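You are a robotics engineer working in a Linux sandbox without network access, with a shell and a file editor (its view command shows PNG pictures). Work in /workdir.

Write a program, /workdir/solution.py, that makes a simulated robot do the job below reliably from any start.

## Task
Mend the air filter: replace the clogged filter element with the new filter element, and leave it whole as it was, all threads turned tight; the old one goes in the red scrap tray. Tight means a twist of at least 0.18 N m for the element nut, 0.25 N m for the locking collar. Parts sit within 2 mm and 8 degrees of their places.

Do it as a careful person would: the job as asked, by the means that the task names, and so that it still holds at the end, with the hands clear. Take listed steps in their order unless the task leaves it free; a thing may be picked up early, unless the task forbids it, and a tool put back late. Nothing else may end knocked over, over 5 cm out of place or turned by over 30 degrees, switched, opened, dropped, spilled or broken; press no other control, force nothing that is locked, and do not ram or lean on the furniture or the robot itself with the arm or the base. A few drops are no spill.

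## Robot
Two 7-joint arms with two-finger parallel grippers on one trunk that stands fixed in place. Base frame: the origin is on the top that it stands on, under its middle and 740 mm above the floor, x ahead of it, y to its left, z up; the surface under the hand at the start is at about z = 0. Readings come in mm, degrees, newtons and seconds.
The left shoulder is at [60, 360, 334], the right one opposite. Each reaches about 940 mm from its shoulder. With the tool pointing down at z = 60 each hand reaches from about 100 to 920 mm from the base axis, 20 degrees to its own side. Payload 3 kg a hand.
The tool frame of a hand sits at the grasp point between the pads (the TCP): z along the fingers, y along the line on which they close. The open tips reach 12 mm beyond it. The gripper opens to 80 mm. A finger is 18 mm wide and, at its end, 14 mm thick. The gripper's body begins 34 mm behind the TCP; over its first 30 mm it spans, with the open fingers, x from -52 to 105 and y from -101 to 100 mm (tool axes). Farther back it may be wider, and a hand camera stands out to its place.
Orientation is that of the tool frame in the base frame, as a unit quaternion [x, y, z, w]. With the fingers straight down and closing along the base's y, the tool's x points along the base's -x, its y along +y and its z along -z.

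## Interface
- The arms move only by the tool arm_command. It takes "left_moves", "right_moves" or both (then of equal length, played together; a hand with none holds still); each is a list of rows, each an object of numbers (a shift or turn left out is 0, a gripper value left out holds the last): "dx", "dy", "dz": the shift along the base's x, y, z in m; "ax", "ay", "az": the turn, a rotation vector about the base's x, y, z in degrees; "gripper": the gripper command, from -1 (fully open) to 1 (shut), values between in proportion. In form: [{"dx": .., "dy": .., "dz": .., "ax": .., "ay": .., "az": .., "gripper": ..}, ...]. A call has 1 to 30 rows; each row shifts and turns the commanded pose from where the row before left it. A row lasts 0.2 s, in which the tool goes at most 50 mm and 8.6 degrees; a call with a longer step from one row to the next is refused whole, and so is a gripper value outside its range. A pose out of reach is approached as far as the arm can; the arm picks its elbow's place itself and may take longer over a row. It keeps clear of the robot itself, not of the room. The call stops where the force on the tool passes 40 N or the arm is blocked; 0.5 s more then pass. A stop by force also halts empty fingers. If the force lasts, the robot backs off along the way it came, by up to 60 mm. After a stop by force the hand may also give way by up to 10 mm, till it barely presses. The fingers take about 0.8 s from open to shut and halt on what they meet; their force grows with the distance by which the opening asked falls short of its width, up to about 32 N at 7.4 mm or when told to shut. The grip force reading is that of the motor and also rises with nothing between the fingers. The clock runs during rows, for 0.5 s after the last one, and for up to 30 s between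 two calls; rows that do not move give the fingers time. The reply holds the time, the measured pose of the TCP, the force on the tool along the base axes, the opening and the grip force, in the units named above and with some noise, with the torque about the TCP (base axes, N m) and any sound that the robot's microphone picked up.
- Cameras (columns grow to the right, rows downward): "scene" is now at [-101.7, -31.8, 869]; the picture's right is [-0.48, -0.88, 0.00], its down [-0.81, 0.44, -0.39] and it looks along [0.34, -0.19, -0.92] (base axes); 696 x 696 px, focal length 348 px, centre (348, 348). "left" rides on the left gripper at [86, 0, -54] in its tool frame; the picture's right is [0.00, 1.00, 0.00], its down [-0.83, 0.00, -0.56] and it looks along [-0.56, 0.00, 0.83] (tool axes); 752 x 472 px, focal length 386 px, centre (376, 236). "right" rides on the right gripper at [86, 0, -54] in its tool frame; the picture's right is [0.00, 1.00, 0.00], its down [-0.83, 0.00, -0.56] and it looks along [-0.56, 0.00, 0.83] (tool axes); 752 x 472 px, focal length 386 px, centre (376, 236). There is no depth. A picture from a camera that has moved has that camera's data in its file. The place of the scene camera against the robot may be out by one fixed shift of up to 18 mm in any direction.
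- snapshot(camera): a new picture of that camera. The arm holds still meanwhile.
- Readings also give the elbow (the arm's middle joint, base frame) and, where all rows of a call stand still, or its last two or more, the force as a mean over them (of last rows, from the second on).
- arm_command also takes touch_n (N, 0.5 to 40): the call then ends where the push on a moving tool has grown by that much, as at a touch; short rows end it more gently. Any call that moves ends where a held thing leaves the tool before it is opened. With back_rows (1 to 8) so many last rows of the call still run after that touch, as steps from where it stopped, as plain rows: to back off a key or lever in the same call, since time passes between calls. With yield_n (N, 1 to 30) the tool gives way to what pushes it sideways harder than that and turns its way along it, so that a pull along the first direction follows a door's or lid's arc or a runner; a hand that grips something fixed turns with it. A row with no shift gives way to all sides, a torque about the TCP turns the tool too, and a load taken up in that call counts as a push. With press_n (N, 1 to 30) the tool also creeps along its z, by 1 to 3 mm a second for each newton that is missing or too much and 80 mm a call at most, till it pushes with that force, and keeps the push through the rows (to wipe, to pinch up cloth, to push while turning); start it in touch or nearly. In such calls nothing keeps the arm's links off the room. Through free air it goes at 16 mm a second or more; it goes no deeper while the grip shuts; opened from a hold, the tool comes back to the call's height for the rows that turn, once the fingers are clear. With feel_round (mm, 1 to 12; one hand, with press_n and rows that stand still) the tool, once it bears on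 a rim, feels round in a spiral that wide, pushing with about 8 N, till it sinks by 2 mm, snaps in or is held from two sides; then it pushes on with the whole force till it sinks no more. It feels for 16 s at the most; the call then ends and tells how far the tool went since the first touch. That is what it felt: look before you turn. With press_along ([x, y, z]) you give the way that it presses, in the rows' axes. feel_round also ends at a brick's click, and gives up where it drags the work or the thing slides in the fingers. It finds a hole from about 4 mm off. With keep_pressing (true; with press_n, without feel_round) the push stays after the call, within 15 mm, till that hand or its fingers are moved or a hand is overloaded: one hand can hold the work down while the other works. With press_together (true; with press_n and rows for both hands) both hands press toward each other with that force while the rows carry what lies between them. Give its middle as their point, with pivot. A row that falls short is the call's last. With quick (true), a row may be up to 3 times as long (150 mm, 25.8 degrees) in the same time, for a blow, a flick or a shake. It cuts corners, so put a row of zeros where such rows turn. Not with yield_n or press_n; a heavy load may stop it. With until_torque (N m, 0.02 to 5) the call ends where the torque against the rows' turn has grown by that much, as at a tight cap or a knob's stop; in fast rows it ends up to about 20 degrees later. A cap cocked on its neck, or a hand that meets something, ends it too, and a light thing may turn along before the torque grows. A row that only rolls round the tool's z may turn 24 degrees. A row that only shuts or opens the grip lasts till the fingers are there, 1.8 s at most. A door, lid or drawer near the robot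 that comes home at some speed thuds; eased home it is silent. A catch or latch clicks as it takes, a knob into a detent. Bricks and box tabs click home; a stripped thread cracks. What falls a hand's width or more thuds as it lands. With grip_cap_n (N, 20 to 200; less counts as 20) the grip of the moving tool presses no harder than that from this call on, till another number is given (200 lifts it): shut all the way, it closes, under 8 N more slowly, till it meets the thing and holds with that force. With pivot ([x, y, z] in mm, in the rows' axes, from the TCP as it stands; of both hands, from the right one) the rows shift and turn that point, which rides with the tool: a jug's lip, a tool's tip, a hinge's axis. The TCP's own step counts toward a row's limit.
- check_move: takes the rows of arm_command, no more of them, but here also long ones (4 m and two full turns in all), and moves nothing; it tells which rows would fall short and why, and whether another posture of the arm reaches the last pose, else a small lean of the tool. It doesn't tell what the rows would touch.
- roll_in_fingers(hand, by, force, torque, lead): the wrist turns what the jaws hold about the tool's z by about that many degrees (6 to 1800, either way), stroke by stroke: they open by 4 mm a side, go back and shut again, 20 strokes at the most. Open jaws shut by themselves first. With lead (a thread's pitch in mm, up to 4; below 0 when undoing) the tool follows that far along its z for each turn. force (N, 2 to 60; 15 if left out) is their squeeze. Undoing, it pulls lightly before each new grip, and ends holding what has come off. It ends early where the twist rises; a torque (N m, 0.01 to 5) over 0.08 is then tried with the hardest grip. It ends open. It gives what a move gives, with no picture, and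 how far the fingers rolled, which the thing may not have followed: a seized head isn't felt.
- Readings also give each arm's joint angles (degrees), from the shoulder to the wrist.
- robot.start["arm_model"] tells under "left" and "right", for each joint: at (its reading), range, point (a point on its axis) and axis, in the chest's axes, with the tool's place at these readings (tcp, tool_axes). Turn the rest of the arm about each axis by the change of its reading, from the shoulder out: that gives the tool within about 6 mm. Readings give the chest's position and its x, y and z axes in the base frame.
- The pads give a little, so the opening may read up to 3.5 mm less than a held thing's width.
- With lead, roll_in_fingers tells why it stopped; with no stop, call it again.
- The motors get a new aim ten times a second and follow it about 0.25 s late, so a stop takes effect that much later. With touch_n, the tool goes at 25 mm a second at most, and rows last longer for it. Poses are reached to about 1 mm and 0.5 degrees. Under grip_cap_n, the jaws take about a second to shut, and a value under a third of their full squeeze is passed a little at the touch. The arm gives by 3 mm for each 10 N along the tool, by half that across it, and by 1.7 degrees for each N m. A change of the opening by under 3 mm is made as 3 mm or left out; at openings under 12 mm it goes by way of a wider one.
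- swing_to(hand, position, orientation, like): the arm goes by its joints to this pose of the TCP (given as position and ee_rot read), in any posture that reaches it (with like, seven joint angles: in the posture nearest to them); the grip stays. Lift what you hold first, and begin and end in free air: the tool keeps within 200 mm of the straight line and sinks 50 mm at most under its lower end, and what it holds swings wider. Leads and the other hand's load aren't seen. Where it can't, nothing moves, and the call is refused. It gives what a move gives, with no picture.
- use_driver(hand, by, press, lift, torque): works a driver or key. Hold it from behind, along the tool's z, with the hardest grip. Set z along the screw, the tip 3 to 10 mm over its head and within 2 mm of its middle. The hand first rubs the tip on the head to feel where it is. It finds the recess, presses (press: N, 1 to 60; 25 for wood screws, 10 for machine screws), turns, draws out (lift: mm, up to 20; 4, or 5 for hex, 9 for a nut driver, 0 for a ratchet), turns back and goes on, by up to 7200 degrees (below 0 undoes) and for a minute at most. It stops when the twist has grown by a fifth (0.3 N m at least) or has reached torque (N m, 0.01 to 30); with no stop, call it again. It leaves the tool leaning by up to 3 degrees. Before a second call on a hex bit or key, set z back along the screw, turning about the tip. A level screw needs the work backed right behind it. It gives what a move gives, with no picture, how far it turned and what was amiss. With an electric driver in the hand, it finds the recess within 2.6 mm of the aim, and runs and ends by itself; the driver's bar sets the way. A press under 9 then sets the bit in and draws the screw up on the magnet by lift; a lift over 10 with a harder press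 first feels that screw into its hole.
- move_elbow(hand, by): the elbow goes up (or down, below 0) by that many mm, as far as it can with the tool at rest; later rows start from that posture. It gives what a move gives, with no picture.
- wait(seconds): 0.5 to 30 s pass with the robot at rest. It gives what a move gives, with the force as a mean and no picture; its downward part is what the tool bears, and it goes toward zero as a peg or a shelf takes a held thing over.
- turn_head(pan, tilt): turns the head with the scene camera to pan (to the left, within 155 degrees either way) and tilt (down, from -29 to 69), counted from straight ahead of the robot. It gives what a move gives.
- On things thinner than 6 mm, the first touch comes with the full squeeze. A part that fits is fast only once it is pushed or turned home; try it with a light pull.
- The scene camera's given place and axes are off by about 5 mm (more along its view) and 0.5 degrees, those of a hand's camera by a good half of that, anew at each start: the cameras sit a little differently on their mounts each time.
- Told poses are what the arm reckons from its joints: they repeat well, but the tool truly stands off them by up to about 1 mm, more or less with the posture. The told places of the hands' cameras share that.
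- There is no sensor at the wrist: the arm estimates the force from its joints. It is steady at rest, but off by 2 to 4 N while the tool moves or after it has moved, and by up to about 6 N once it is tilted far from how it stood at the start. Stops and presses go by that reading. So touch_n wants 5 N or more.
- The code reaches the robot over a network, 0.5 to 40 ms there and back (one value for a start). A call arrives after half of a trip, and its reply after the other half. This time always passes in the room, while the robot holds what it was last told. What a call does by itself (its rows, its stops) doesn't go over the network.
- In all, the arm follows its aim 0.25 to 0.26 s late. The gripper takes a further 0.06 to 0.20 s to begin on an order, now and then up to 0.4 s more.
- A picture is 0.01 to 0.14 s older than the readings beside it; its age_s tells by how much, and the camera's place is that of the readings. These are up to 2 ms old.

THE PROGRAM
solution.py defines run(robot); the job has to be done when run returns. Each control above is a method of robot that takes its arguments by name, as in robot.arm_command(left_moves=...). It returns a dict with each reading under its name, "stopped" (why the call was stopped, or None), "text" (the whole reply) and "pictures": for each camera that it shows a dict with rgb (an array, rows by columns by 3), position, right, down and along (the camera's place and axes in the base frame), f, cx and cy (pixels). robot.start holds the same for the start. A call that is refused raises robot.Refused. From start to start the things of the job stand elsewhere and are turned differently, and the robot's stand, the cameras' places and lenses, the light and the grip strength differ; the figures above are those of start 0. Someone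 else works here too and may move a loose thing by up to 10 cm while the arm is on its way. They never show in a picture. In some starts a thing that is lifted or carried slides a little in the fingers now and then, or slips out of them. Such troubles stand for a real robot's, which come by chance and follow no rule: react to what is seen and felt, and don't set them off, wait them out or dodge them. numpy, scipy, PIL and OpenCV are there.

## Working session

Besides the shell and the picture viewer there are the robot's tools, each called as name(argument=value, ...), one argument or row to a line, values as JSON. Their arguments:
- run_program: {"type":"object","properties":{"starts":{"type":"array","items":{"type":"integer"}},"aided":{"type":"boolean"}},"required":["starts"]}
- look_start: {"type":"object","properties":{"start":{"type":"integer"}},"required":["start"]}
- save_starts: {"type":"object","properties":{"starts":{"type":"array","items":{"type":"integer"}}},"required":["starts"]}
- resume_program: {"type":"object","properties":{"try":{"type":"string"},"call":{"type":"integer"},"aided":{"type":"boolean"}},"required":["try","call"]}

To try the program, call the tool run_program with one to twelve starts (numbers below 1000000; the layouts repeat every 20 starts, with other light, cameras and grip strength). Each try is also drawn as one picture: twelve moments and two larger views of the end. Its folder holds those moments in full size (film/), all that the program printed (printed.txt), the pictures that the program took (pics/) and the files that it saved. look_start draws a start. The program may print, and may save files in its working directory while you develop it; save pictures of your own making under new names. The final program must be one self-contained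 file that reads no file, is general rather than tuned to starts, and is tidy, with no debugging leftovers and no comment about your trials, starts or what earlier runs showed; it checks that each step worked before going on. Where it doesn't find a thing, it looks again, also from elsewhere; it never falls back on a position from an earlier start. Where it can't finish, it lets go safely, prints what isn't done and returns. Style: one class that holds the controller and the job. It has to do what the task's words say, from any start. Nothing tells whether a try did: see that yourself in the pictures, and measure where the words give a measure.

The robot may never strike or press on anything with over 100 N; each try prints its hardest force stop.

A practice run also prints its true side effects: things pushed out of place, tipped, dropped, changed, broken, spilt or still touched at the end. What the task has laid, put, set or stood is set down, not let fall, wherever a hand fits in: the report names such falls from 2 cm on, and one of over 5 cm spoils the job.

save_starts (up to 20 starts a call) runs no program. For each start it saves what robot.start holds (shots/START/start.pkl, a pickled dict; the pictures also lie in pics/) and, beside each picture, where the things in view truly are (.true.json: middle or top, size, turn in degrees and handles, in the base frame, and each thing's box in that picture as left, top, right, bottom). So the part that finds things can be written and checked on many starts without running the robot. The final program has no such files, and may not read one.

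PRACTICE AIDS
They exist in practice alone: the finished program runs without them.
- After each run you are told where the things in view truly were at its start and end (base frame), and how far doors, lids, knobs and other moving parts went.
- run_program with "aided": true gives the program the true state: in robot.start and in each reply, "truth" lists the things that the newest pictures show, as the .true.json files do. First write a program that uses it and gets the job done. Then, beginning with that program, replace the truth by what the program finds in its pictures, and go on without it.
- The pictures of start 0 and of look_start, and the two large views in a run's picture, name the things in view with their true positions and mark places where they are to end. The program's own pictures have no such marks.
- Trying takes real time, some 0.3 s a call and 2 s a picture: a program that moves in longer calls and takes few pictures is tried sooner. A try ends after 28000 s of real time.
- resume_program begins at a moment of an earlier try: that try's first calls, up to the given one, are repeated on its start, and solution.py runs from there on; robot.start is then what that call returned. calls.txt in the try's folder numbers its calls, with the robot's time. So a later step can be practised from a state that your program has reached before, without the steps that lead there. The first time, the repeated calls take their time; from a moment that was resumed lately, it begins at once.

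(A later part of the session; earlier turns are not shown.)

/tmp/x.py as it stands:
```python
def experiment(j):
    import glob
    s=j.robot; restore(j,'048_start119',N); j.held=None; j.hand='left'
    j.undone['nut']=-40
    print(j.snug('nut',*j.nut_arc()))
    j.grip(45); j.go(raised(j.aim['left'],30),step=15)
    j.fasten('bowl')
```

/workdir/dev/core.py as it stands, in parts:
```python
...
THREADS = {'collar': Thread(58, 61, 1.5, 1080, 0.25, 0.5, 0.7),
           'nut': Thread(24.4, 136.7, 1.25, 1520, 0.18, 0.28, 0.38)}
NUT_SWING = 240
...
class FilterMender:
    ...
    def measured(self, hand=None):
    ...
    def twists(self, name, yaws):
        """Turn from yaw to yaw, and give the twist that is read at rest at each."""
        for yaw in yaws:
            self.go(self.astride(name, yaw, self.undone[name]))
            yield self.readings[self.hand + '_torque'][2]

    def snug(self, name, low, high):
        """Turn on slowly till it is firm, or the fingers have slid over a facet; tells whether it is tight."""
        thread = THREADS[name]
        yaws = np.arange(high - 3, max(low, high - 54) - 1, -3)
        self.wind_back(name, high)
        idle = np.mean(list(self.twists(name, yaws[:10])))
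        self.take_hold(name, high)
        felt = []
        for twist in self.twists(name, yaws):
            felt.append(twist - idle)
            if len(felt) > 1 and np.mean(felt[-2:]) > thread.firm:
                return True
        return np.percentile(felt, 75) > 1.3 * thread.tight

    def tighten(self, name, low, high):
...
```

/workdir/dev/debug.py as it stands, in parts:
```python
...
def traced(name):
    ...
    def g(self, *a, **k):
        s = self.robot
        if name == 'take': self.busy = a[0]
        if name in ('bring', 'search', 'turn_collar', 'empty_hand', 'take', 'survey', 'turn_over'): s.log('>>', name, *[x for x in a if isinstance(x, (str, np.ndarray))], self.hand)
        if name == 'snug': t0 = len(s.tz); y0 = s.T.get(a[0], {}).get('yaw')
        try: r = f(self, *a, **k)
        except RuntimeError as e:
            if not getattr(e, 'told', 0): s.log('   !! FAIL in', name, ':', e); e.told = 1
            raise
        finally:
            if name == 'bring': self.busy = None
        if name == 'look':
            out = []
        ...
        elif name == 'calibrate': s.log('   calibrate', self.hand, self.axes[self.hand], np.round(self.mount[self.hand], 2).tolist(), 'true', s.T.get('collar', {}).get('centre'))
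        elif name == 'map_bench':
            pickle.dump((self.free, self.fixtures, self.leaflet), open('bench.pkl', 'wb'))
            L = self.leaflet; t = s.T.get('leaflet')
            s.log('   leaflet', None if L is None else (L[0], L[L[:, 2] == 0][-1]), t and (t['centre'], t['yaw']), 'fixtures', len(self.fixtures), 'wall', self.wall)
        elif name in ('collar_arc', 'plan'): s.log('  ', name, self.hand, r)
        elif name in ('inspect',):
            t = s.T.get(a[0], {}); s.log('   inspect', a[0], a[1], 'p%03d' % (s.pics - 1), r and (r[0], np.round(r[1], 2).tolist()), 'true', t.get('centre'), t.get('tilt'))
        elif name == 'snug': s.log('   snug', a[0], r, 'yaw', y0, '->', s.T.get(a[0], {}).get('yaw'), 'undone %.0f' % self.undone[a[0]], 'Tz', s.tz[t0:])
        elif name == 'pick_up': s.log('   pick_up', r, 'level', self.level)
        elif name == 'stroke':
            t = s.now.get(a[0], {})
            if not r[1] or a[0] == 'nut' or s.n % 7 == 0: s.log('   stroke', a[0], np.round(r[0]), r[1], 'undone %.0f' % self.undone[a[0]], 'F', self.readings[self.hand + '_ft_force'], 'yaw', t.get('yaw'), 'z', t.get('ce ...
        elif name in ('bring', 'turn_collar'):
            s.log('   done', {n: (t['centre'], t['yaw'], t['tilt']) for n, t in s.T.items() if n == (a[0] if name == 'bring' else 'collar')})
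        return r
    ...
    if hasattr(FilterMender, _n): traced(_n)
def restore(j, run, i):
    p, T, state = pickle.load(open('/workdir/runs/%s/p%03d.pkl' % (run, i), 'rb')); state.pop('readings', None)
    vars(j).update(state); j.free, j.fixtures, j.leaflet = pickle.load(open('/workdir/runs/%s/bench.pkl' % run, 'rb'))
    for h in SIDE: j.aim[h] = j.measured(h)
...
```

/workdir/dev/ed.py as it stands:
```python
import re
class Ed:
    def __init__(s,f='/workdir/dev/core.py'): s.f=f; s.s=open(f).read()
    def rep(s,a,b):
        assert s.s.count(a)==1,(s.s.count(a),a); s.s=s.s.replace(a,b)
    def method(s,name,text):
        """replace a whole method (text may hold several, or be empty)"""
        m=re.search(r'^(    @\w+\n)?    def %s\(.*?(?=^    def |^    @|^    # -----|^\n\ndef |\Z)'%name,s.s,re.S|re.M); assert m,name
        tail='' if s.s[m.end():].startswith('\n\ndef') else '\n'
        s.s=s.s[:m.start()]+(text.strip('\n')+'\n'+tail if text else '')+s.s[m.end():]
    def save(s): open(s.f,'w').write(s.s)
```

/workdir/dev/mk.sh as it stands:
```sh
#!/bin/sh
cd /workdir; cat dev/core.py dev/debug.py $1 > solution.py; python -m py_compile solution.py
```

```bash
cd /workdir && sed -i "s/,N)/,31)/" /tmp/x.py && sh dev/mk.sh /tmp/x.py
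```

```text
(no output)
```

resume_program(
  try="048_start119",
  call=530,
  aided=true,
)

```text
start 119: the program ran to its end; ended at 1132 s after 319 calls; force stops 0; side effects: none; picture: runs/049_start119/film.png
truly, at the start (base frame, mm): new filter element middle [264.0, -88.0, 18.0], turned 148.0 degrees; clear filter bowl middle [230.0, 10.0, 111.0], turned -90.0 degrees; slotted guard middle [230.0, 10.0, 100.0], turned -90.0 degrees; element nut middle [230.0, 10.0, 129.0], turned -90.0 degrees; locking collar middle [230.0, 10.0, 58.0], turned -90.0 degrees; scrap top [114.0, -92.0, 4.0], turned -95.0 degrees; filter leaflet middle [453.0, -1.0, 133.0], turned -102.0 degrees
truly, at the end (base frame, mm): swirl ring middle [230.0, 9.0, 65.0], turned -90.0 degrees; new filter element middle [230.0, 11.0, 88.0], turned -147.0 degrees; baffle disc middle [230.0, 10.0, 118.0], turned -139.0 degrees; clear filter bowl middle [229.0, 10.0, 110.0], turned -89.0 degrees; slotted guard middle [230.0, 10.0, 100.0], turned -91.0 degrees; element nut middle [230.0, 10.0, 129.0], turned -118.0 degrees; locking collar middle [230.0, 10.0, 58.0], turned -124.0 degrees; clogged filter element middle [116.0, -92.0, 22.0], turned -142.0 degrees; scrap top [114.0, -92.0, 4.0], turned -95.0 degrees; filter leaflet middle [453.0, -1.0, 133.0], turned -102.0 degrees; red scrap tray middle [114.0, -92.0, 11.0], turned -95.0 degrees
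False
```

```bash
cd /workdir && grep "snug\|FAIL\|stroke collar.*False" runs/049_start119/log.txt | cut -c1-400
```

```text
  38  785.2    snug nut False yaw -115.0 -> -118.0 undone -40 Tz [-0.13, -0.02, -0.02, -0.02, -0.05, -0.1, -0.05, -0.04, -0.04, -0.02, -0.05, -0.05, 0.01, 0.0, -0.01, -0.02, 0.04, 0.04, -0.03, -0.08, 0.12, 0.04, 0.01, 0.04, -0.08, 0.1, 0.23, 0.46, 0.12, 0.16, 0.1, 0.02, 0.13, 0.16, 0.16, 0.09, 0.08, -0.01]
 281 1093.8    stroke collar 8.0 False undone -13 F [2.3, 3.7, 1.0] yaw -116.0 z 58.0 elbow [266. 270. 571.]
 286 1099.2    stroke collar 5.0 False undone -18 F [2.8, 2.5, 3.0] yaw -122.0 z 58.0 elbow [267. 269. 570.]
 294 1107.1    stroke collar 3.0 False undone -21 F [0.6, -1.8, -0.6] yaw -122.0 z 58.0 elbow [267. 269. 570.]
 316 1125.3    snug collar True yaw -122.0 -> -124.0 undone -21 Tz [0.23, 0.08, 0.07, 0.31, 0.15, 0.08, 0.18, -0.01, 0.24, 0.2, 0.22, 0.27, 0.3, 0.17, 0.31, 0.16, 0.16, 0.23, 0.23, 0.1, 0.61, 1.27]
```

```bash
cd /workdir && python - <<'EOF'
import sys; sys.path.insert(0,'dev')
from ed import Ed
e=Ed()
e.rep("0.18, 0.28, 0.38)","0.18, 0.28, 0.45)")
e.rep("""        felt = []
        for twist in self.twists(name, yaws):
            felt.append(twist - idle)
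            if len(felt) > 1 and np.mean(felt[-2:]) > thread.firm:
                return True
        return np.percentile(felt, 75) > 1.3 * thread.tight
""","""        last, peak = idle, 0.0
        for twist in self.twists(name, yaws):
            last, peak = twist, max(peak, (last + twist) / 2 - idle)
            if peak > thread.firm:
                break
        self.undone[name] += self.measured()[3] - high
        return peak > 1.3 * thread.tight
""")
e.save()
e=Ed('/workdir/dev/debug.py')
e.rep("'Tz', s.tz[t0:])","'idle %.2f' % np.mean(s.tw[0]), 'felt', np.round(np.array(s.tw[1]) - np.mean(s.tw[0]), 2).tolist(), 'grip', self.readings[self.hand + '_grasp_force'])")
e.rep("t0 = len(s.tz);","s.tw = [];")
e.rep("def restore(","""_twists = FilterMender.twists
def _logged(self, name, yaws):
    self.robot.tw.append([])
    for t in _twists(self, name, yaws): self.robot.tw[-1].append(t); yield t
FilterMender.twists = _logged
def restore(""")
e.save()
EOF
sh dev/mk.sh
```

```text
(no output)
```

run_program(
  starts=[119,123,124,125,126,128,129,130,131,137,142,147],
  aided=true,
)

```text
start 119: the program ran to its end; ended at 1176 s after 880 calls; force stops 0; side effects: none; picture: runs/050_start119/film.png
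truly, at the start (base frame, mm): new filter element middle [264.0, -88.0, 18.0], turned 148.0 degrees; clear filter bowl middle [230.0, 10.0, 111.0], turned -90.0 degrees; slotted guard middle [230.0, 10.0, 100.0], turned -90.0 degrees; element nut middle [230.0, 10.0, 129.0], turned -90.0 degrees; locking collar middle [230.0, 10.0, 58.0], turned -90.0 degrees; scrap top [114.0, -92.0, 4.0], turned -95.0 degrees; filter leaflet middle [453.0, -1.0, 133.0], turned -102.0 degrees
truly, at the end (base frame, mm): swirl ring middle [230.0, 10.0, 65.0], turned -91.0 degrees; new filter element middle [229.0, 10.0, 88.0], turned -161.0 degrees; baffle disc middle [230.0, 10.0, 118.0], turned -125.0 degrees; clear filter bowl middle [230.0, 10.0, 110.0], turned -90.0 degrees; slotted guard middle [230.0, 10.0, 100.0], turned -90.0 degrees; element nut middle [230.0, 10.0, 129.0], turned -105.0 degrees; locking collar middle [230.0, 10.0, 58.0], turned -104.0 degrees; clogged filter element middle [119.0, -93.0, 22.0], turned -109.0 degrees; scrap top [114.0, -92.0, 4.0], turned -95.0 degrees; filter leaflet middle [453.0, -1.0, 133.0], turned -102.0 degrees; red scrap tray middle [114.0, -92.0, 11.0], turned -95.0 degrees
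Trying again: the bowl slipped out of the fingers.
The filter is mended.

start 123: the program ran to its end; ended at 1098 s after 872 calls; force stops 0; side effects: none; picture: runs/050_start123/film.png
truly, at the start (base frame, mm): new filter element middle [316.0, -78.0, 18.0], turned 120.0 degrees; clear filter bowl middle [280.0, 10.0, 111.0], turned -90.0 degrees; slotted guard middle [280.0, 10.0, 100.0], turned -90.0 degrees; element nut middle [280.0, 10.0, 129.0], turned -90.0 degrees; locking collar middle [280.0, 10.0, 58.0], turned -90.0 degrees; scrap top [173.0, -102.0, 4.0], turned -84.0 degrees; filter leaflet middle [478.0, 29.0, 133.0], turned -91.0 degrees
truly, at the end (base frame, mm): swirl ring middle [280.0, 10.0, 65.0], turned -91.0 degrees; new filter element middle [280.0, 10.0, 88.0], turned 122.0 degrees; baffle disc middle [280.0, 10.0, 118.0], turned -138.0 degrees; clear filter bowl middle [280.0, 10.0, 110.0], turned -91.0 degrees; slotted guard middle [279.0, 10.0, 100.0], turned -92.0 degrees; element nut middle [280.0, 10.0, 129.0], turned 74.0 degrees; locking collar middle [280.0, 10.0, 58.0], turned -85.0 degrees; clogged filter element middle [175.0, -101.0, 22.0], turned -93.0 degrees; scrap top [173.0, -102.0, 4.0], turned -83.0 degrees; filter leaflet middle [478.0, 29.0, 133.0], turned -91.0 degrees; red scrap tray middle [173.0, -102.0, 11.0], turned -83.0 degrees
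The filter is mended.

start 124: the program ran to its end; ended at 1070 s after 845 calls; force stops 0; side effects: none; picture: runs/050_start124/film.png
truly, at the start (base frame, mm): new filter element middle [228.0, -130.0, 18.0], turned -81.0 degrees; clear filter bowl middle [280.0, 60.0, 111.0], turned -90.0 degrees; slotted guard middle [280.0, 60.0, 100.0], turned -90.0 degrees; element nut middle [280.0, 60.0, 129.0], turned -90.0 degrees; locking collar middle [280.0, 60.0, 58.0], turned -90.0 degrees; scrap top [326.0, -110.0, 4.0], turned -9.0 degrees; filter leaflet middle [559.0, -35.0, 133.0], turned -104.0 degrees; ribbed grip middle [398.0, 445.0, 54.0], turned -90.0 degrees
truly, at the end (base frame, mm): swirl ring middle [280.0, 60.0, 65.0], turned -90.0 degrees; new filter element middle [280.0, 61.0, 88.0], turned -50.0 degrees; baffle disc middle [280.0, 59.0, 118.0], turned -51.0 degrees; clear filter bowl middle [280.0, 60.0, 110.0], turned -90.0 degrees; slotted guard middle [280.0, 60.0, 100.0], turned -90.0 degrees; element nut middle [280.0, 60.0, 129.0], turned 36.0 degrees; locking collar middle [280.0, 60.0, 58.0], turned -46.0 degrees; clogged filter element middle [327.0, -108.0, 22.0], turned -156.0 degrees; scrap top [326.0, -110.0, 4.0], turned -9.0 degrees; red scrap tray middle [326.0, -110.0, 11.0], turned -9.0 degrees; filter leaflet middle [559.0, -35.0, 133.0], turned -104.0 degrees
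Trying again: no hand can bring the baffle to the filter.
The filter is mended.

start 125: the program ran to its end; ended at 1039 s after 794 calls; force stops 0; side effects: none; picture: runs/050_start125/film.png
truly, at the start (base frame, mm): new filter element middle [192.0, 12.0, 18.0], turned 13.0 degrees; clear filter bowl middle [280.0, 60.0, 111.0], turned -90.0 degrees; slotted guard middle [280.0, 60.0, 100.0], turned -90.0 degrees; element nut middle [280.0, 60.0, 129.0], turned -90.0 degrees; locking collar middle [280.0, 60.0, 58.0], turned -90.0 degrees; scrap top [256.0, -153.0, 4.0], turned 81.0 degrees; filter leaflet middle [525.0, -33.0, 133.0], turned -93.0 degrees; ribbed grip middle [398.0, 445.0, 54.0], turned -90.0 degrees
truly, at the end (base frame, mm): swirl ring middle [280.0, 60.0, 65.0], turned -90.0 degrees; new filter element middle [280.0, 60.0, 88.0], turned -63.0 degrees; baffle disc middle [280.0, 60.0, 118.0], turned 164.0 degrees; clear filter bowl middle [280.0, 60.0, 110.0], turned -91.0 degrees; slotted guard middle [280.0, 60.0, 100.0], turned -85.0 degrees; element nut middle [280.0, 60.0, 129.0], turned 42.0 degrees; locking collar middle [280.0, 60.0, 58.0], turned -79.0 degrees; clogged filter element middle [255.0, -153.0, 22.0], turned -105.0 degrees; scrap top [256.0, -153.0, 4.0], turned 81.0 degrees; filter leaflet middle [525.0, -33.0, 133.0], turned -93.0 degrees; red scrap tray middle [256.0, -153.0, 11.0], turned 81.0 degrees
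The filter is mended.

start 126: the program ran to its end; ended at 1097 s after 880 calls; force stops 0; side effects: none; picture: runs/050_start126/film.png
truly, at the start (base frame, mm): new filter element middle [279.0, -126.0, 18.0], turned -151.0 degrees; clear filter bowl middle [230.0, 10.0, 111.0], turned -90.0 degrees; slotted guard middle [230.0, 10.0, 100.0], turned -90.0 degrees; element nut middle [230.0, 10.0, 129.0], turned -90.0 degrees; locking collar middle [230.0, 10.0, 58.0], turned -90.0 degrees; scrap top [132.0, -18.0, 4.0], turned -175.0 degrees; filter leaflet middle [533.0, 13.0, 133.0], turned -82.0 degrees; ribbed grip middle [348.0, 395.0, 54.0], turned -90.0 degrees
truly, at the end (base frame, mm): swirl ring middle [230.0, 9.0, 65.0], turned -90.0 degrees; new filter element middle [230.0, 10.0, 88.0], turned -149.0 degrees; baffle disc middle [230.0, 10.0, 118.0], turned 61.0 degrees; clear filter bowl middle [230.0, 10.0, 110.0], turned -91.0 degrees; slotted guard middle [230.0, 10.0, 100.0], turned -95.0 degrees; element nut middle [230.0, 10.0, 129.0], turned 93.0 degrees; locking collar middle [230.0, 10.0, 58.0], turned -104.0 degrees; clogged filter element middle [134.0, -14.0, 22.0], turned 165.0 degrees; scrap top [132.0, -18.0, 4.0], turned -175.0 degrees; red scrap tray middle [132.0, -18.0, 11.0], turned -175.0 degrees; filter leaflet middle [533.0, 13.0, 133.0], turned -82.0 degrees
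Trying again: the fingers did not close on the seal.
The filter is mended.

start 128: the program ran to its end; ended at 1204 s after 1008 calls; force stops 0; side effects: none; picture: runs/050_start128/film.png
truly, at the start (base frame, mm): new filter element middle [329.0, -103.0, 18.0], turned -87.0 degrees; clear filter bowl middle [280.0, 60.0, 111.0], turned -90.0 degrees; slotted guard middle [280.0, 60.0, 100.0], turned -90.0 degrees; element nut middle [280.0, 60.0, 129.0], turned -90.0 degrees; locking collar middle [280.0, 60.0, 58.0], turned -90.0 degrees; scrap top [148.0, -83.0, 4.0], turned 74.0 degrees; filter leaflet middle [529.0, 166.0, 133.0], turned -72.0 degrees; ribbed grip middle [398.0, 445.0, 54.0], turned -90.0 degrees
truly, at the end (base frame, mm): swirl ring middle [280.0, 60.0, 65.0], turned -91.0 degrees; new filter element middle [280.0, 59.0, 88.0], turned -98.0 degrees; baffle disc middle [281.0, 60.0, 118.0], turned -34.0 degrees; clear filter bowl middle [279.0, 60.0, 110.0], turned -90.0 degrees; slotted guard middle [280.0, 60.0, 100.0], turned -92.0 degrees; element nut middle [280.0, 60.0, 129.0], turned 84.0 degrees; locking collar middle [280.0, 60.0, 58.0], turned -101.0 degrees; clogged filter element middle [150.0, -85.0, 22.0], turned -85.0 degrees; scrap top [148.0, -83.0, 4.0], turned 74.0 degrees; filter leaflet middle [529.0, 166.0, 133.0], turned -72.0 degrees; red scrap tray middle [148.0, -83.0, 11.0], turned 74.0 degrees
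The filter is mended.

start 129: the program ran to its end; ended at 968 s after 724 calls; force stops 1, the hardest at 40 N; side effects: none; picture: runs/050_start129/film.png
truly, at the start (base frame, mm): new filter element middle [403.0, -134.0, 18.0], turned -13.0 degrees; clear filter bowl middle [280.0, 10.0, 111.0], turned -90.0 degrees; slotted guard middle [280.0, 10.0, 100.0], turned -90.0 degrees; element nut middle [280.0, 10.0, 129.0], turned -90.0 degrees; locking collar middle [280.0, 10.0, 58.0], turned -90.0 degrees; scrap top [275.0, -220.0, 4.0], turned -90.0 degrees; filter leaflet middle [562.0, 86.0, 133.0], turned -95.0 degrees; red scrap tray middle [275.0, -220.0, 11.0], turned -90.0 degrees
truly, at the end (base frame, mm): swirl ring middle [280.0, 10.0, 65.0], turned -92.0 degrees; new filter element middle [280.0, 10.0, 88.0], turned -61.0 degrees; baffle disc middle [280.0, 10.0, 118.0], turned 40.0 degrees; clear filter bowl middle [280.0, 10.0, 110.0], turned -91.0 degrees; slotted guard middle [280.0, 10.0, 100.0], turned -90.0 degrees; element nut middle [280.0, 10.0, 129.0], turned 75.0 degrees; locking collar middle [280.0, 10.0, 58.0], turned -89.0 degrees; clogged filter element middle [276.0, -223.0, 22.0], turned -90.0 degrees; scrap top [275.0, -220.0, 4.0], turned -90.0 degrees; filter leaflet middle [562.0, 86.0, 133.0], turned -95.0 degrees; red scrap tray middle [275.0, -220.0, 11.0], turned -90.0 degrees
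The filter is mended.

start 130: the program ran to its end; ended at 1136 s after 875 calls; force stops 0; side effects: none; picture: runs/050_start130/film.png
truly, at the start (base frame, mm): new filter element middle [202.0, -73.0, 18.0], turned 86.0 degrees; clear filter bowl middle [280.0, -40.0, 111.0], turned -90.0 degrees; slotted guard middle [280.0, -40.0, 100.0], turned -90.0 degrees; element nut middle [280.0, -40.0, 129.0], turned -90.0 degrees; locking collar middle [280.0, -40.0, 58.0], turned -90.0 degrees; scrap top [275.0, -270.0, 4.0], turned -90.0 degrees; filter leaflet middle [520.0, -23.0, 133.0], turned -86.0 degrees; red scrap tray middle [275.0, -270.0, 11.0], turned -90.0 degrees
truly, at the end (base frame, mm): swirl ring middle [280.0, -40.0, 65.0], turned -91.0 degrees; new filter element middle [280.0, -41.0, 88.0], turned 22.0 degrees; clear filter bowl middle [280.0, -40.0, 110.0], turned -92.0 degrees; slotted guard middle [280.0, -40.0, 100.0], turned -91.0 degrees; element nut middle [280.0, -40.0, 129.0], turned 36.0 degrees; locking collar middle [280.0, -40.0, 58.0], turned -94.0 degrees; clogged filter element middle [275.0, -262.0, 22.0], turned -26.0 degrees; scrap top [275.0, -270.0, 4.0], turned -90.0 degrees; filter leaflet middle [520.0, -23.0, 133.0], turned -86.0 degrees; red scrap tray middle [275.0, -270.0, 11.0], turned -90.0 degrees
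The filter is mended.

start 131: the program ran to its end; ended at 1022 s after 817 calls; force stops 0; side effects: none; picture: runs/050_start131/film.png
truly, at the start (base frame, mm): new filter element middle [190.0, 21.0, 18.0], turned -126.0 degrees; clear filter bowl middle [280.0, 60.0, 111.0], turned -90.0 degrees; slotted guard middle [280.0, 60.0, 100.0], turned -90.0 degrees; element nut middle [280.0, 60.0, 129.0], turned -90.0 degrees; locking collar middle [280.0, 60.0, 58.0], turned -90.0 degrees; scrap top [340.0, -94.0, 4.0], turned 63.0 degrees; ribbed grip middle [398.0, 445.0, 54.0], turned -90.0 degrees; filter leaflet middle [555.0, 2.0, 133.0], turned -85.0 degrees; fleece disc middle [322.0, 445.0, 30.0], turned -90.0 degrees; backing pad middle [398.0, 529.0, 20.0], turned -90.0 degrees; nose cone middle [334.0, 541.0, 31.0], turned -90.0 degrees; paddle lever middle [394.0, 593.0, 45.0], turned -90.0 degrees; exhaust ring middle [246.0, 441.0, 20.0], turned -90.0 degrees; housing parts board middle [320.0, 515.0, 14.0], turned -90.0 degrees
truly, at the end (base frame, mm): swirl ring middle [280.0, 60.0, 65.0], turned -90.0 degrees; new filter element middle [280.0, 60.0, 88.0], turned 177.0 degrees; baffle disc middle [280.0, 60.0, 118.0], turned -58.0 degrees; clear filter bowl middle [280.0, 60.0, 110.0], turned -90.0 degrees; slotted guard middle [280.0, 60.0, 100.0], turned -90.0 degrees; element nut middle [280.0, 60.0, 129.0], turned -25.0 degrees; locking collar middle [280.0, 60.0, 58.0], turned -109.0 degrees; clogged filter element middle [336.0, -92.0, 22.0], turned -37.0 degrees; scrap top [340.0, -94.0, 4.0], turned 63.0 degrees; red scrap tray middle [340.0, -94.0, 11.0], turned 63.0 degrees; filter leaflet middle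 [555.0, 2.0, 133.0], turned -85.0 degrees
The filter is mended.

start 137: the program ran to its end; ended at 1373 s after 1123 calls; force stops 0; side effects: none; picture: runs/050_start137/film.png
truly, at the start (base frame, mm): new filter element middle [358.0, 24.0, 18.0], turned 77.0 degrees; clear filter bowl middle [280.0, 60.0, 111.0], turned -90.0 degrees; slotted guard middle [280.0, 60.0, 100.0], turned -90.0 degrees; element nut middle [280.0, 60.0, 129.0], turned -90.0 degrees; locking collar middle [280.0, 60.0, 58.0], turned -90.0 degrees; scrap top [147.0, -49.0, 4.0], turned -176.0 degrees; filter leaflet middle [542.0, 4.0, 133.0], turned -75.0 degrees; ribbed grip middle [398.0, 445.0, 54.0], turned -90.0 degrees; fleece disc middle [322.0, 445.0, 30.0], turned -90.0 degrees
truly, at the end (base frame, mm): swirl ring middle [281.0, 60.0, 65.0], turned -92.0 degrees; new filter element middle [281.0, 60.0, 88.0], turned 124.0 degrees; baffle disc middle [280.0, 60.0, 118.0], turned -76.0 degrees; clear filter bowl middle [280.0, 60.0, 110.0], turned -90.0 degrees; slotted guard middle [280.0, 60.0, 100.0], turned -90.0 degrees; element nut middle [280.0, 60.0, 129.0], turned 51.0 degrees; locking collar middle [280.0, 60.0, 58.0], turned -98.0 degrees; clogged filter element middle [150.0, -48.0, 22.0], turned -123.0 degrees; scrap top [147.0, -49.0, 4.0], turned -176.0 degrees; red scrap tray middle [147.0, -49.0, 11.0], turned -176.0 degrees; filter leaflet middle [542.0, 4.0, 133.0], turned -75.0 degrees
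The filter is mended.

start 142: the program ran to its end; ended at 1720 s after 2075 calls; force stops 4, the hardest at 40 N; side effects: none; picture: runs/050_start142/film.png
truly, at the start (base frame, mm): new filter element middle [9.0, -104.0, 18.0], turned 151.0 degrees; clear filter bowl middle [180.0, 60.0, 111.0], turned -90.0 degrees; slotted guard middle [180.0, 60.0, 100.0], turned -90.0 degrees; element nut middle [180.0, 60.0, 129.0], turned -90.0 degrees; locking collar middle [180.0, 60.0, 58.0], turned -90.0 degrees; scrap top [167.0, -113.0, 4.0], turned 69.0 degrees; filter leaflet middle [391.0, 114.0, 133.0], turned -85.0 degrees
truly, at the end (base frame, mm): swirl ring middle [179.0, 60.0, 65.0], turned -91.0 degrees; new filter element middle [180.0, 60.0, 88.0], turned -127.0 degrees; baffle disc middle [180.0, 60.0, 118.0], turned -135.0 degrees; element nut middle [180.0, 60.0, 135.0], turned 105.0 degrees; clogged filter element middle [168.0, -112.0, 22.0], turned -85.0 degrees; scrap top [167.0, -113.0, 4.0], turned 69.0 degrees; red scrap tray middle [167.0, -113.0, 11.0], turned 69.0 degrees
Trying again: the fingers did not get down to the new element.
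Trying again: the new element was not found.
Trying again: the new element was not found.
Trying again: the new element was not found.
Trying again: the new element was not found.
Trying again: the new element was not found.
Trying again: the fingers did not get down to the new element.
Trying again: the fingers did not get down to the new element.
Trying again: the fingers did not get down to the new element.
Trying again: the fingers did not get down to the new element.
Trying again: the fingers did not get down to the new element.
Trying again: the left hand did not get through (stopped in row 13 (left hand): the force on the tool passed its limit at 40 N (the readings are from after the stop)).
Trying again: the left hand did not get through (stopped in row 4 (left hand): the held thing left the tool).
Trying again: the left hand did not get through (stopped in row 2 (left hand): the force on the tool passed its limit at 40 N (the readings are from after the stop)).
Trying again: the nut did not come down on the bench.
Trying again: the left hand did not get through (stopped in row 2 (left hand): the force on the tool passed its limit at 40 N (the readings are from after the stop)).
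Stopped: the nut did not come down on the bench. Not done: fit and tighten the nut, fit the bowl and tighten the collar.

start 147: the program ran to its end; ended at 1053 s after 828 calls; force stops 0; side effects: none; picture: runs/050_start147/film.png
truly, at the start (base frame, mm): new filter element middle [352.0, 51.0, 18.0], turned -12.0 degrees; clear filter bowl middle [280.0, 60.0, 111.0], turned -90.0 degrees; slotted guard middle [280.0, 60.0, 100.0], turned -90.0 degrees; element nut middle [280.0, 60.0, 129.0], turned -90.0 degrees; locking collar middle [280.0, 60.0, 58.0], turned -90.0 degrees; scrap top [169.0, -92.0, 4.0], turned 70.0 degrees; filter leaflet middle [554.0, -50.0, 133.0], turned -91.0 degrees
truly, at the end (base frame, mm): swirl ring middle [280.0, 60.0, 65.0], turned -91.0 degrees; new filter element middle [280.0, 60.0, 88.0], turned 25.0 degrees; baffle disc middle [280.0, 60.0, 118.0], turned 22.0 degrees; clear filter bowl middle [280.0, 60.0, 110.0], turned -89.0 degrees; slotted guard middle [280.0, 60.0, 100.0], turned -92.0 degrees; element nut middle [280.0, 60.0, 129.0], turned 60.0 degrees; locking collar middle [280.0, 60.0, 58.0], turned -110.0 degrees; clogged filter element middle [169.0, -93.0, 22.0], turned -128.0 degrees; scrap top [169.0, -92.0, 4.0], turned 70.0 degrees; red scrap tray middle [169.0, -92.0, 11.0], turned 70.0 degrees; filter leaflet middle [554.0, -50.0, 133.0], turned -91.0 degrees
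The filter is mended.
```

```bash
cd /workdir; grep -c leant runs/050_*/log.txt | grep -v ':0'; grep snug runs/050_*/log.txt | sed 's/runs.050_//; s/.log.txt//; s/  */ /g; s/, / /g' | cut -c1-230; grep '!! \(FAIL\|MOVED\)' runs/050_*/log.txt | sed 's/runs.050_//; s/.log.txt//; s/  */ /g'| cut -c1-170; grep -h "heard" runs/050_*/log.txt | grep -o "heard.*" | sort | uniq -c
```

```text
start119: 600 829.0 snug nut True yaw -100.0 -> -105.0 undone -84 idle -0.02 felt [0.24 0.38 0.41 0.34 0.3 0.23 0.25 0.13 0.07 0.06 -0.03 -0.12 -0.07 0.23 0.27 0.35 0.41 0.36] grip 36.8
start119: 877 1169.7 snug collar True yaw -98.0 -> -104.0 undone -22 idle 0.21 felt [0.33 0.93 0.96] grip 36.5
start123: 588 777.0 snug nut True yaw 86.0 -> 74.0 undone -22 idle 0.06 felt [0.2 0.21 0.28 0.46 0.42 0.42 0.52] grip 42.2
start123: 869 1090.4 snug collar True yaw -81.0 -> -85.0 undone -22 idle -0.13 felt [0.82 0.76] grip 41.3
start124: 630 828.5 snug nut True yaw 44.0 -> 36.0 undone -76 idle -0.05 felt [0.09 0.01 -0.06 0.07 0.22 0.27 0.38 0.38 0.15 0.18 0.19 0.26 0.17 0.13 0.19 0.11 -0.09 -0.04] grip 33.3
start124: 842 1064.0 snug collar True yaw -45.0 -> -46.0 undone -34 idle -0.27 felt [0.95 0.86] grip 33.1
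start125: 552 755.3 snug nut True yaw 43.0 -> 42.0 undone -33 idle -0.31 felt [-0.05 -0.04 -0.06 0.11 0.28 0.52 0.57] grip 43.9
start125: 791 1031.0 snug collar True yaw -76.0 -> -79.0 undone -26 idle -0.08 felt [0.7 0.71] grip 43.3
start126: 644 825.9 snug nut True yaw 100.0 -> 94.0 undone -44 idle -0.04 felt [0.24 0.17 0.06 0.1 -0.07 0.06 0.31 0.44 0.43 0.5] grip 39.2
start126: 877 1089.7 snug collar True yaw -100.0 -> -104.0 undone -35 idle 0.51 felt [0.35 0.99 1.14] grip 38.4
start128: 673 835.6 snug nut True yaw 89.0 -> 84.0 undone -50 idle 0.06 felt [0.25 0.13 0.47 0.39 0.42 0.36 0.35 0.18 0.13 0.17 -0.01 0.02 0.12 0.01 0.28 0.47 0.22 0.44] grip 34.9
start128:1005 1197.5 snug collar True yaw -97.0 -> -101.0 undone -24 idle 0.18 felt [1.1 0.61] grip 35.0
start129: 520 715.2 snug nut True yaw 88.0 -> 75.0 undone -45 idle -0.02 felt [0.27 0.38 0.37 0.3 0.49 0.4 0.48 0.41 0.42 0.3 0.25 0.29 0.16 0.16 0.05 0.22 0.33 0.46] grip 41.3
start129: 721 961.1 snug collar True yaw -86.0 -> -89.0 undone -23 idle -0.01 felt [1.12 0.85] grip 41.0
start130: 604 799.4 snug nut True yaw 40.0 -> 36.0 undone -67 idle -0.12 felt [0.05 0.02 0.24 0.38 0.34 0.28 0.38 0.32 0.3 0.4 0.18 0.29 0.12 0.16 -0.04 0.14 0.36 0.53] grip 33.4
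start130: 872 1129.0 snug collar True yaw -91.0 -> -94.0 undone -29 idle 0.07 felt [0.45 0.76 0.81] grip 32.3
start131: 589 748.6 snug nut True yaw -17.0 -> -25.0 undone -52 idle -0.02 felt [0.19 0.35 0.12 0.36 0.34 0.23 0.33 0.01 0.17 0.09 0.0 0.03 0.12 -0.06 0.26 0.41 0.28 0.39] grip 32.7
start131: 814 1014.3 snug collar True yaw -107.0 -> -109.0 undone -24 idle 0.16 felt [0.66 0.88] grip 32.0
start137: 718 929.8 snug nut True yaw 53.0 -> 52.0 undone -2 idle 0.05 felt [0.2 0.42 0.66] grip 40.7
start137:1120 1365.8 snug collar True yaw -93.0 -> -98.0 undone -20 idle 0.07 felt [0.7 0.76] grip 40.7
start147: 597 779.0 snug nut True yaw 73.0 -> 60.0 undone -44 idle 0.23 felt [0.03 0.16 0.1 0.0 -0.08 -0.16 -0.01 0.15 0.2 0.43 0.39 0.34 0.22 0.24 0.2 0.34 0.26 0.24] grip 33.8
start147: 825 1046.7 snug collar True yaw -106.0 -> -110.0 undone -23 idle 0.22 felt [0.74 0.85] grip 34.2
start119: 262 311.3 !! FAIL in take : the bowl slipped out of the fingers
start124: 387 495.2 !! MOVED baffle [373.0, -8.0, 4.0] -> [412.0, 23.0, 4.0] tilt 0 yaw 79.0 80.0
start124: 391 496.1 !! MOVED baffle [415.0, 25.0, 4.0] -> [450.0, 54.0, 4.0] tilt 0 yaw 80.0 81.0
start124: 396 506.9 !! FAIL in plan : no hand can bring the baffle to the filter
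start126: 424 525.5 !! MOVED seal [229.0, -168.0, 4.0] -> [230.0, -132.0, 4.0] tilt 0 yaw -111.0 -122.0
start126: 425 525.5 !! MOVED seal [230.0, -132.0, 4.0] -> [230.0, -128.0, 4.0] tilt 0 yaw -122.0 -122.0
start126: 426 526.4 !! MOVED seal [230.0, -128.0, 4.0] -> [231.0, -106.0, 4.0] tilt 0 yaw -122.0 -123.0
start126: 432 533.0 !! FAIL in take : the fingers did not close on the seal
start142: 532 573.9 !! FAIL in take : the fingers did not get down to the new element
start142: 701 705.5 !! FAIL in search : the new element was not found
start142: 931 896.7 !! FAIL in search : the new element was not found
start142:1123 1058.4 !! FAIL in search : the new element was not found
start142:1310 1200.5 !! FAIL in search : the new element was not found
start142:1510 1355.6 !! FAIL in search : the new element was not found
start142:1543 1379.0 !! FAIL in take : the fingers did not get down to the new element
start142:1577 1399.3 !! FAIL in take : the fingers did not get down to the new element
start142:1610 1419.4 !! FAIL in take : the fingers did not get down to the new element
start142:1654 1445.1 !! FAIL in take : the fingers did not get down to the new element
start142:1694 1465.3 !! FAIL in take : the fingers did not get down to the new element
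start142:1971 1622.7 !! FAIL in fit : the left hand did not get through (stopped in row 13 (left hand): the force on the tool passed its limit at 40 N (the readings are f
start142:1977 1626.4 !! FAIL in set_down : the left hand did not get through (stopped in row 4 (left hand): the held thing left the tool)
start142:2018 1664.4 !! FAIL in take : the left hand did not get through (stopped in row 2 (left hand): the force on the tool passed its limit at 40 N (the readings are f
start142:2032 1673.2 !! FAIL in set_down : the nut did not come down on the bench
start142:2062 1707.0 !! FAIL in take : the left hand did not get through (stopped in row 2 (left hand): the force on the tool passed its limit at 40 N (the readings are f
start142:2071 1713.4 !! FAIL in set_down : the nut did not come down on the bench
```

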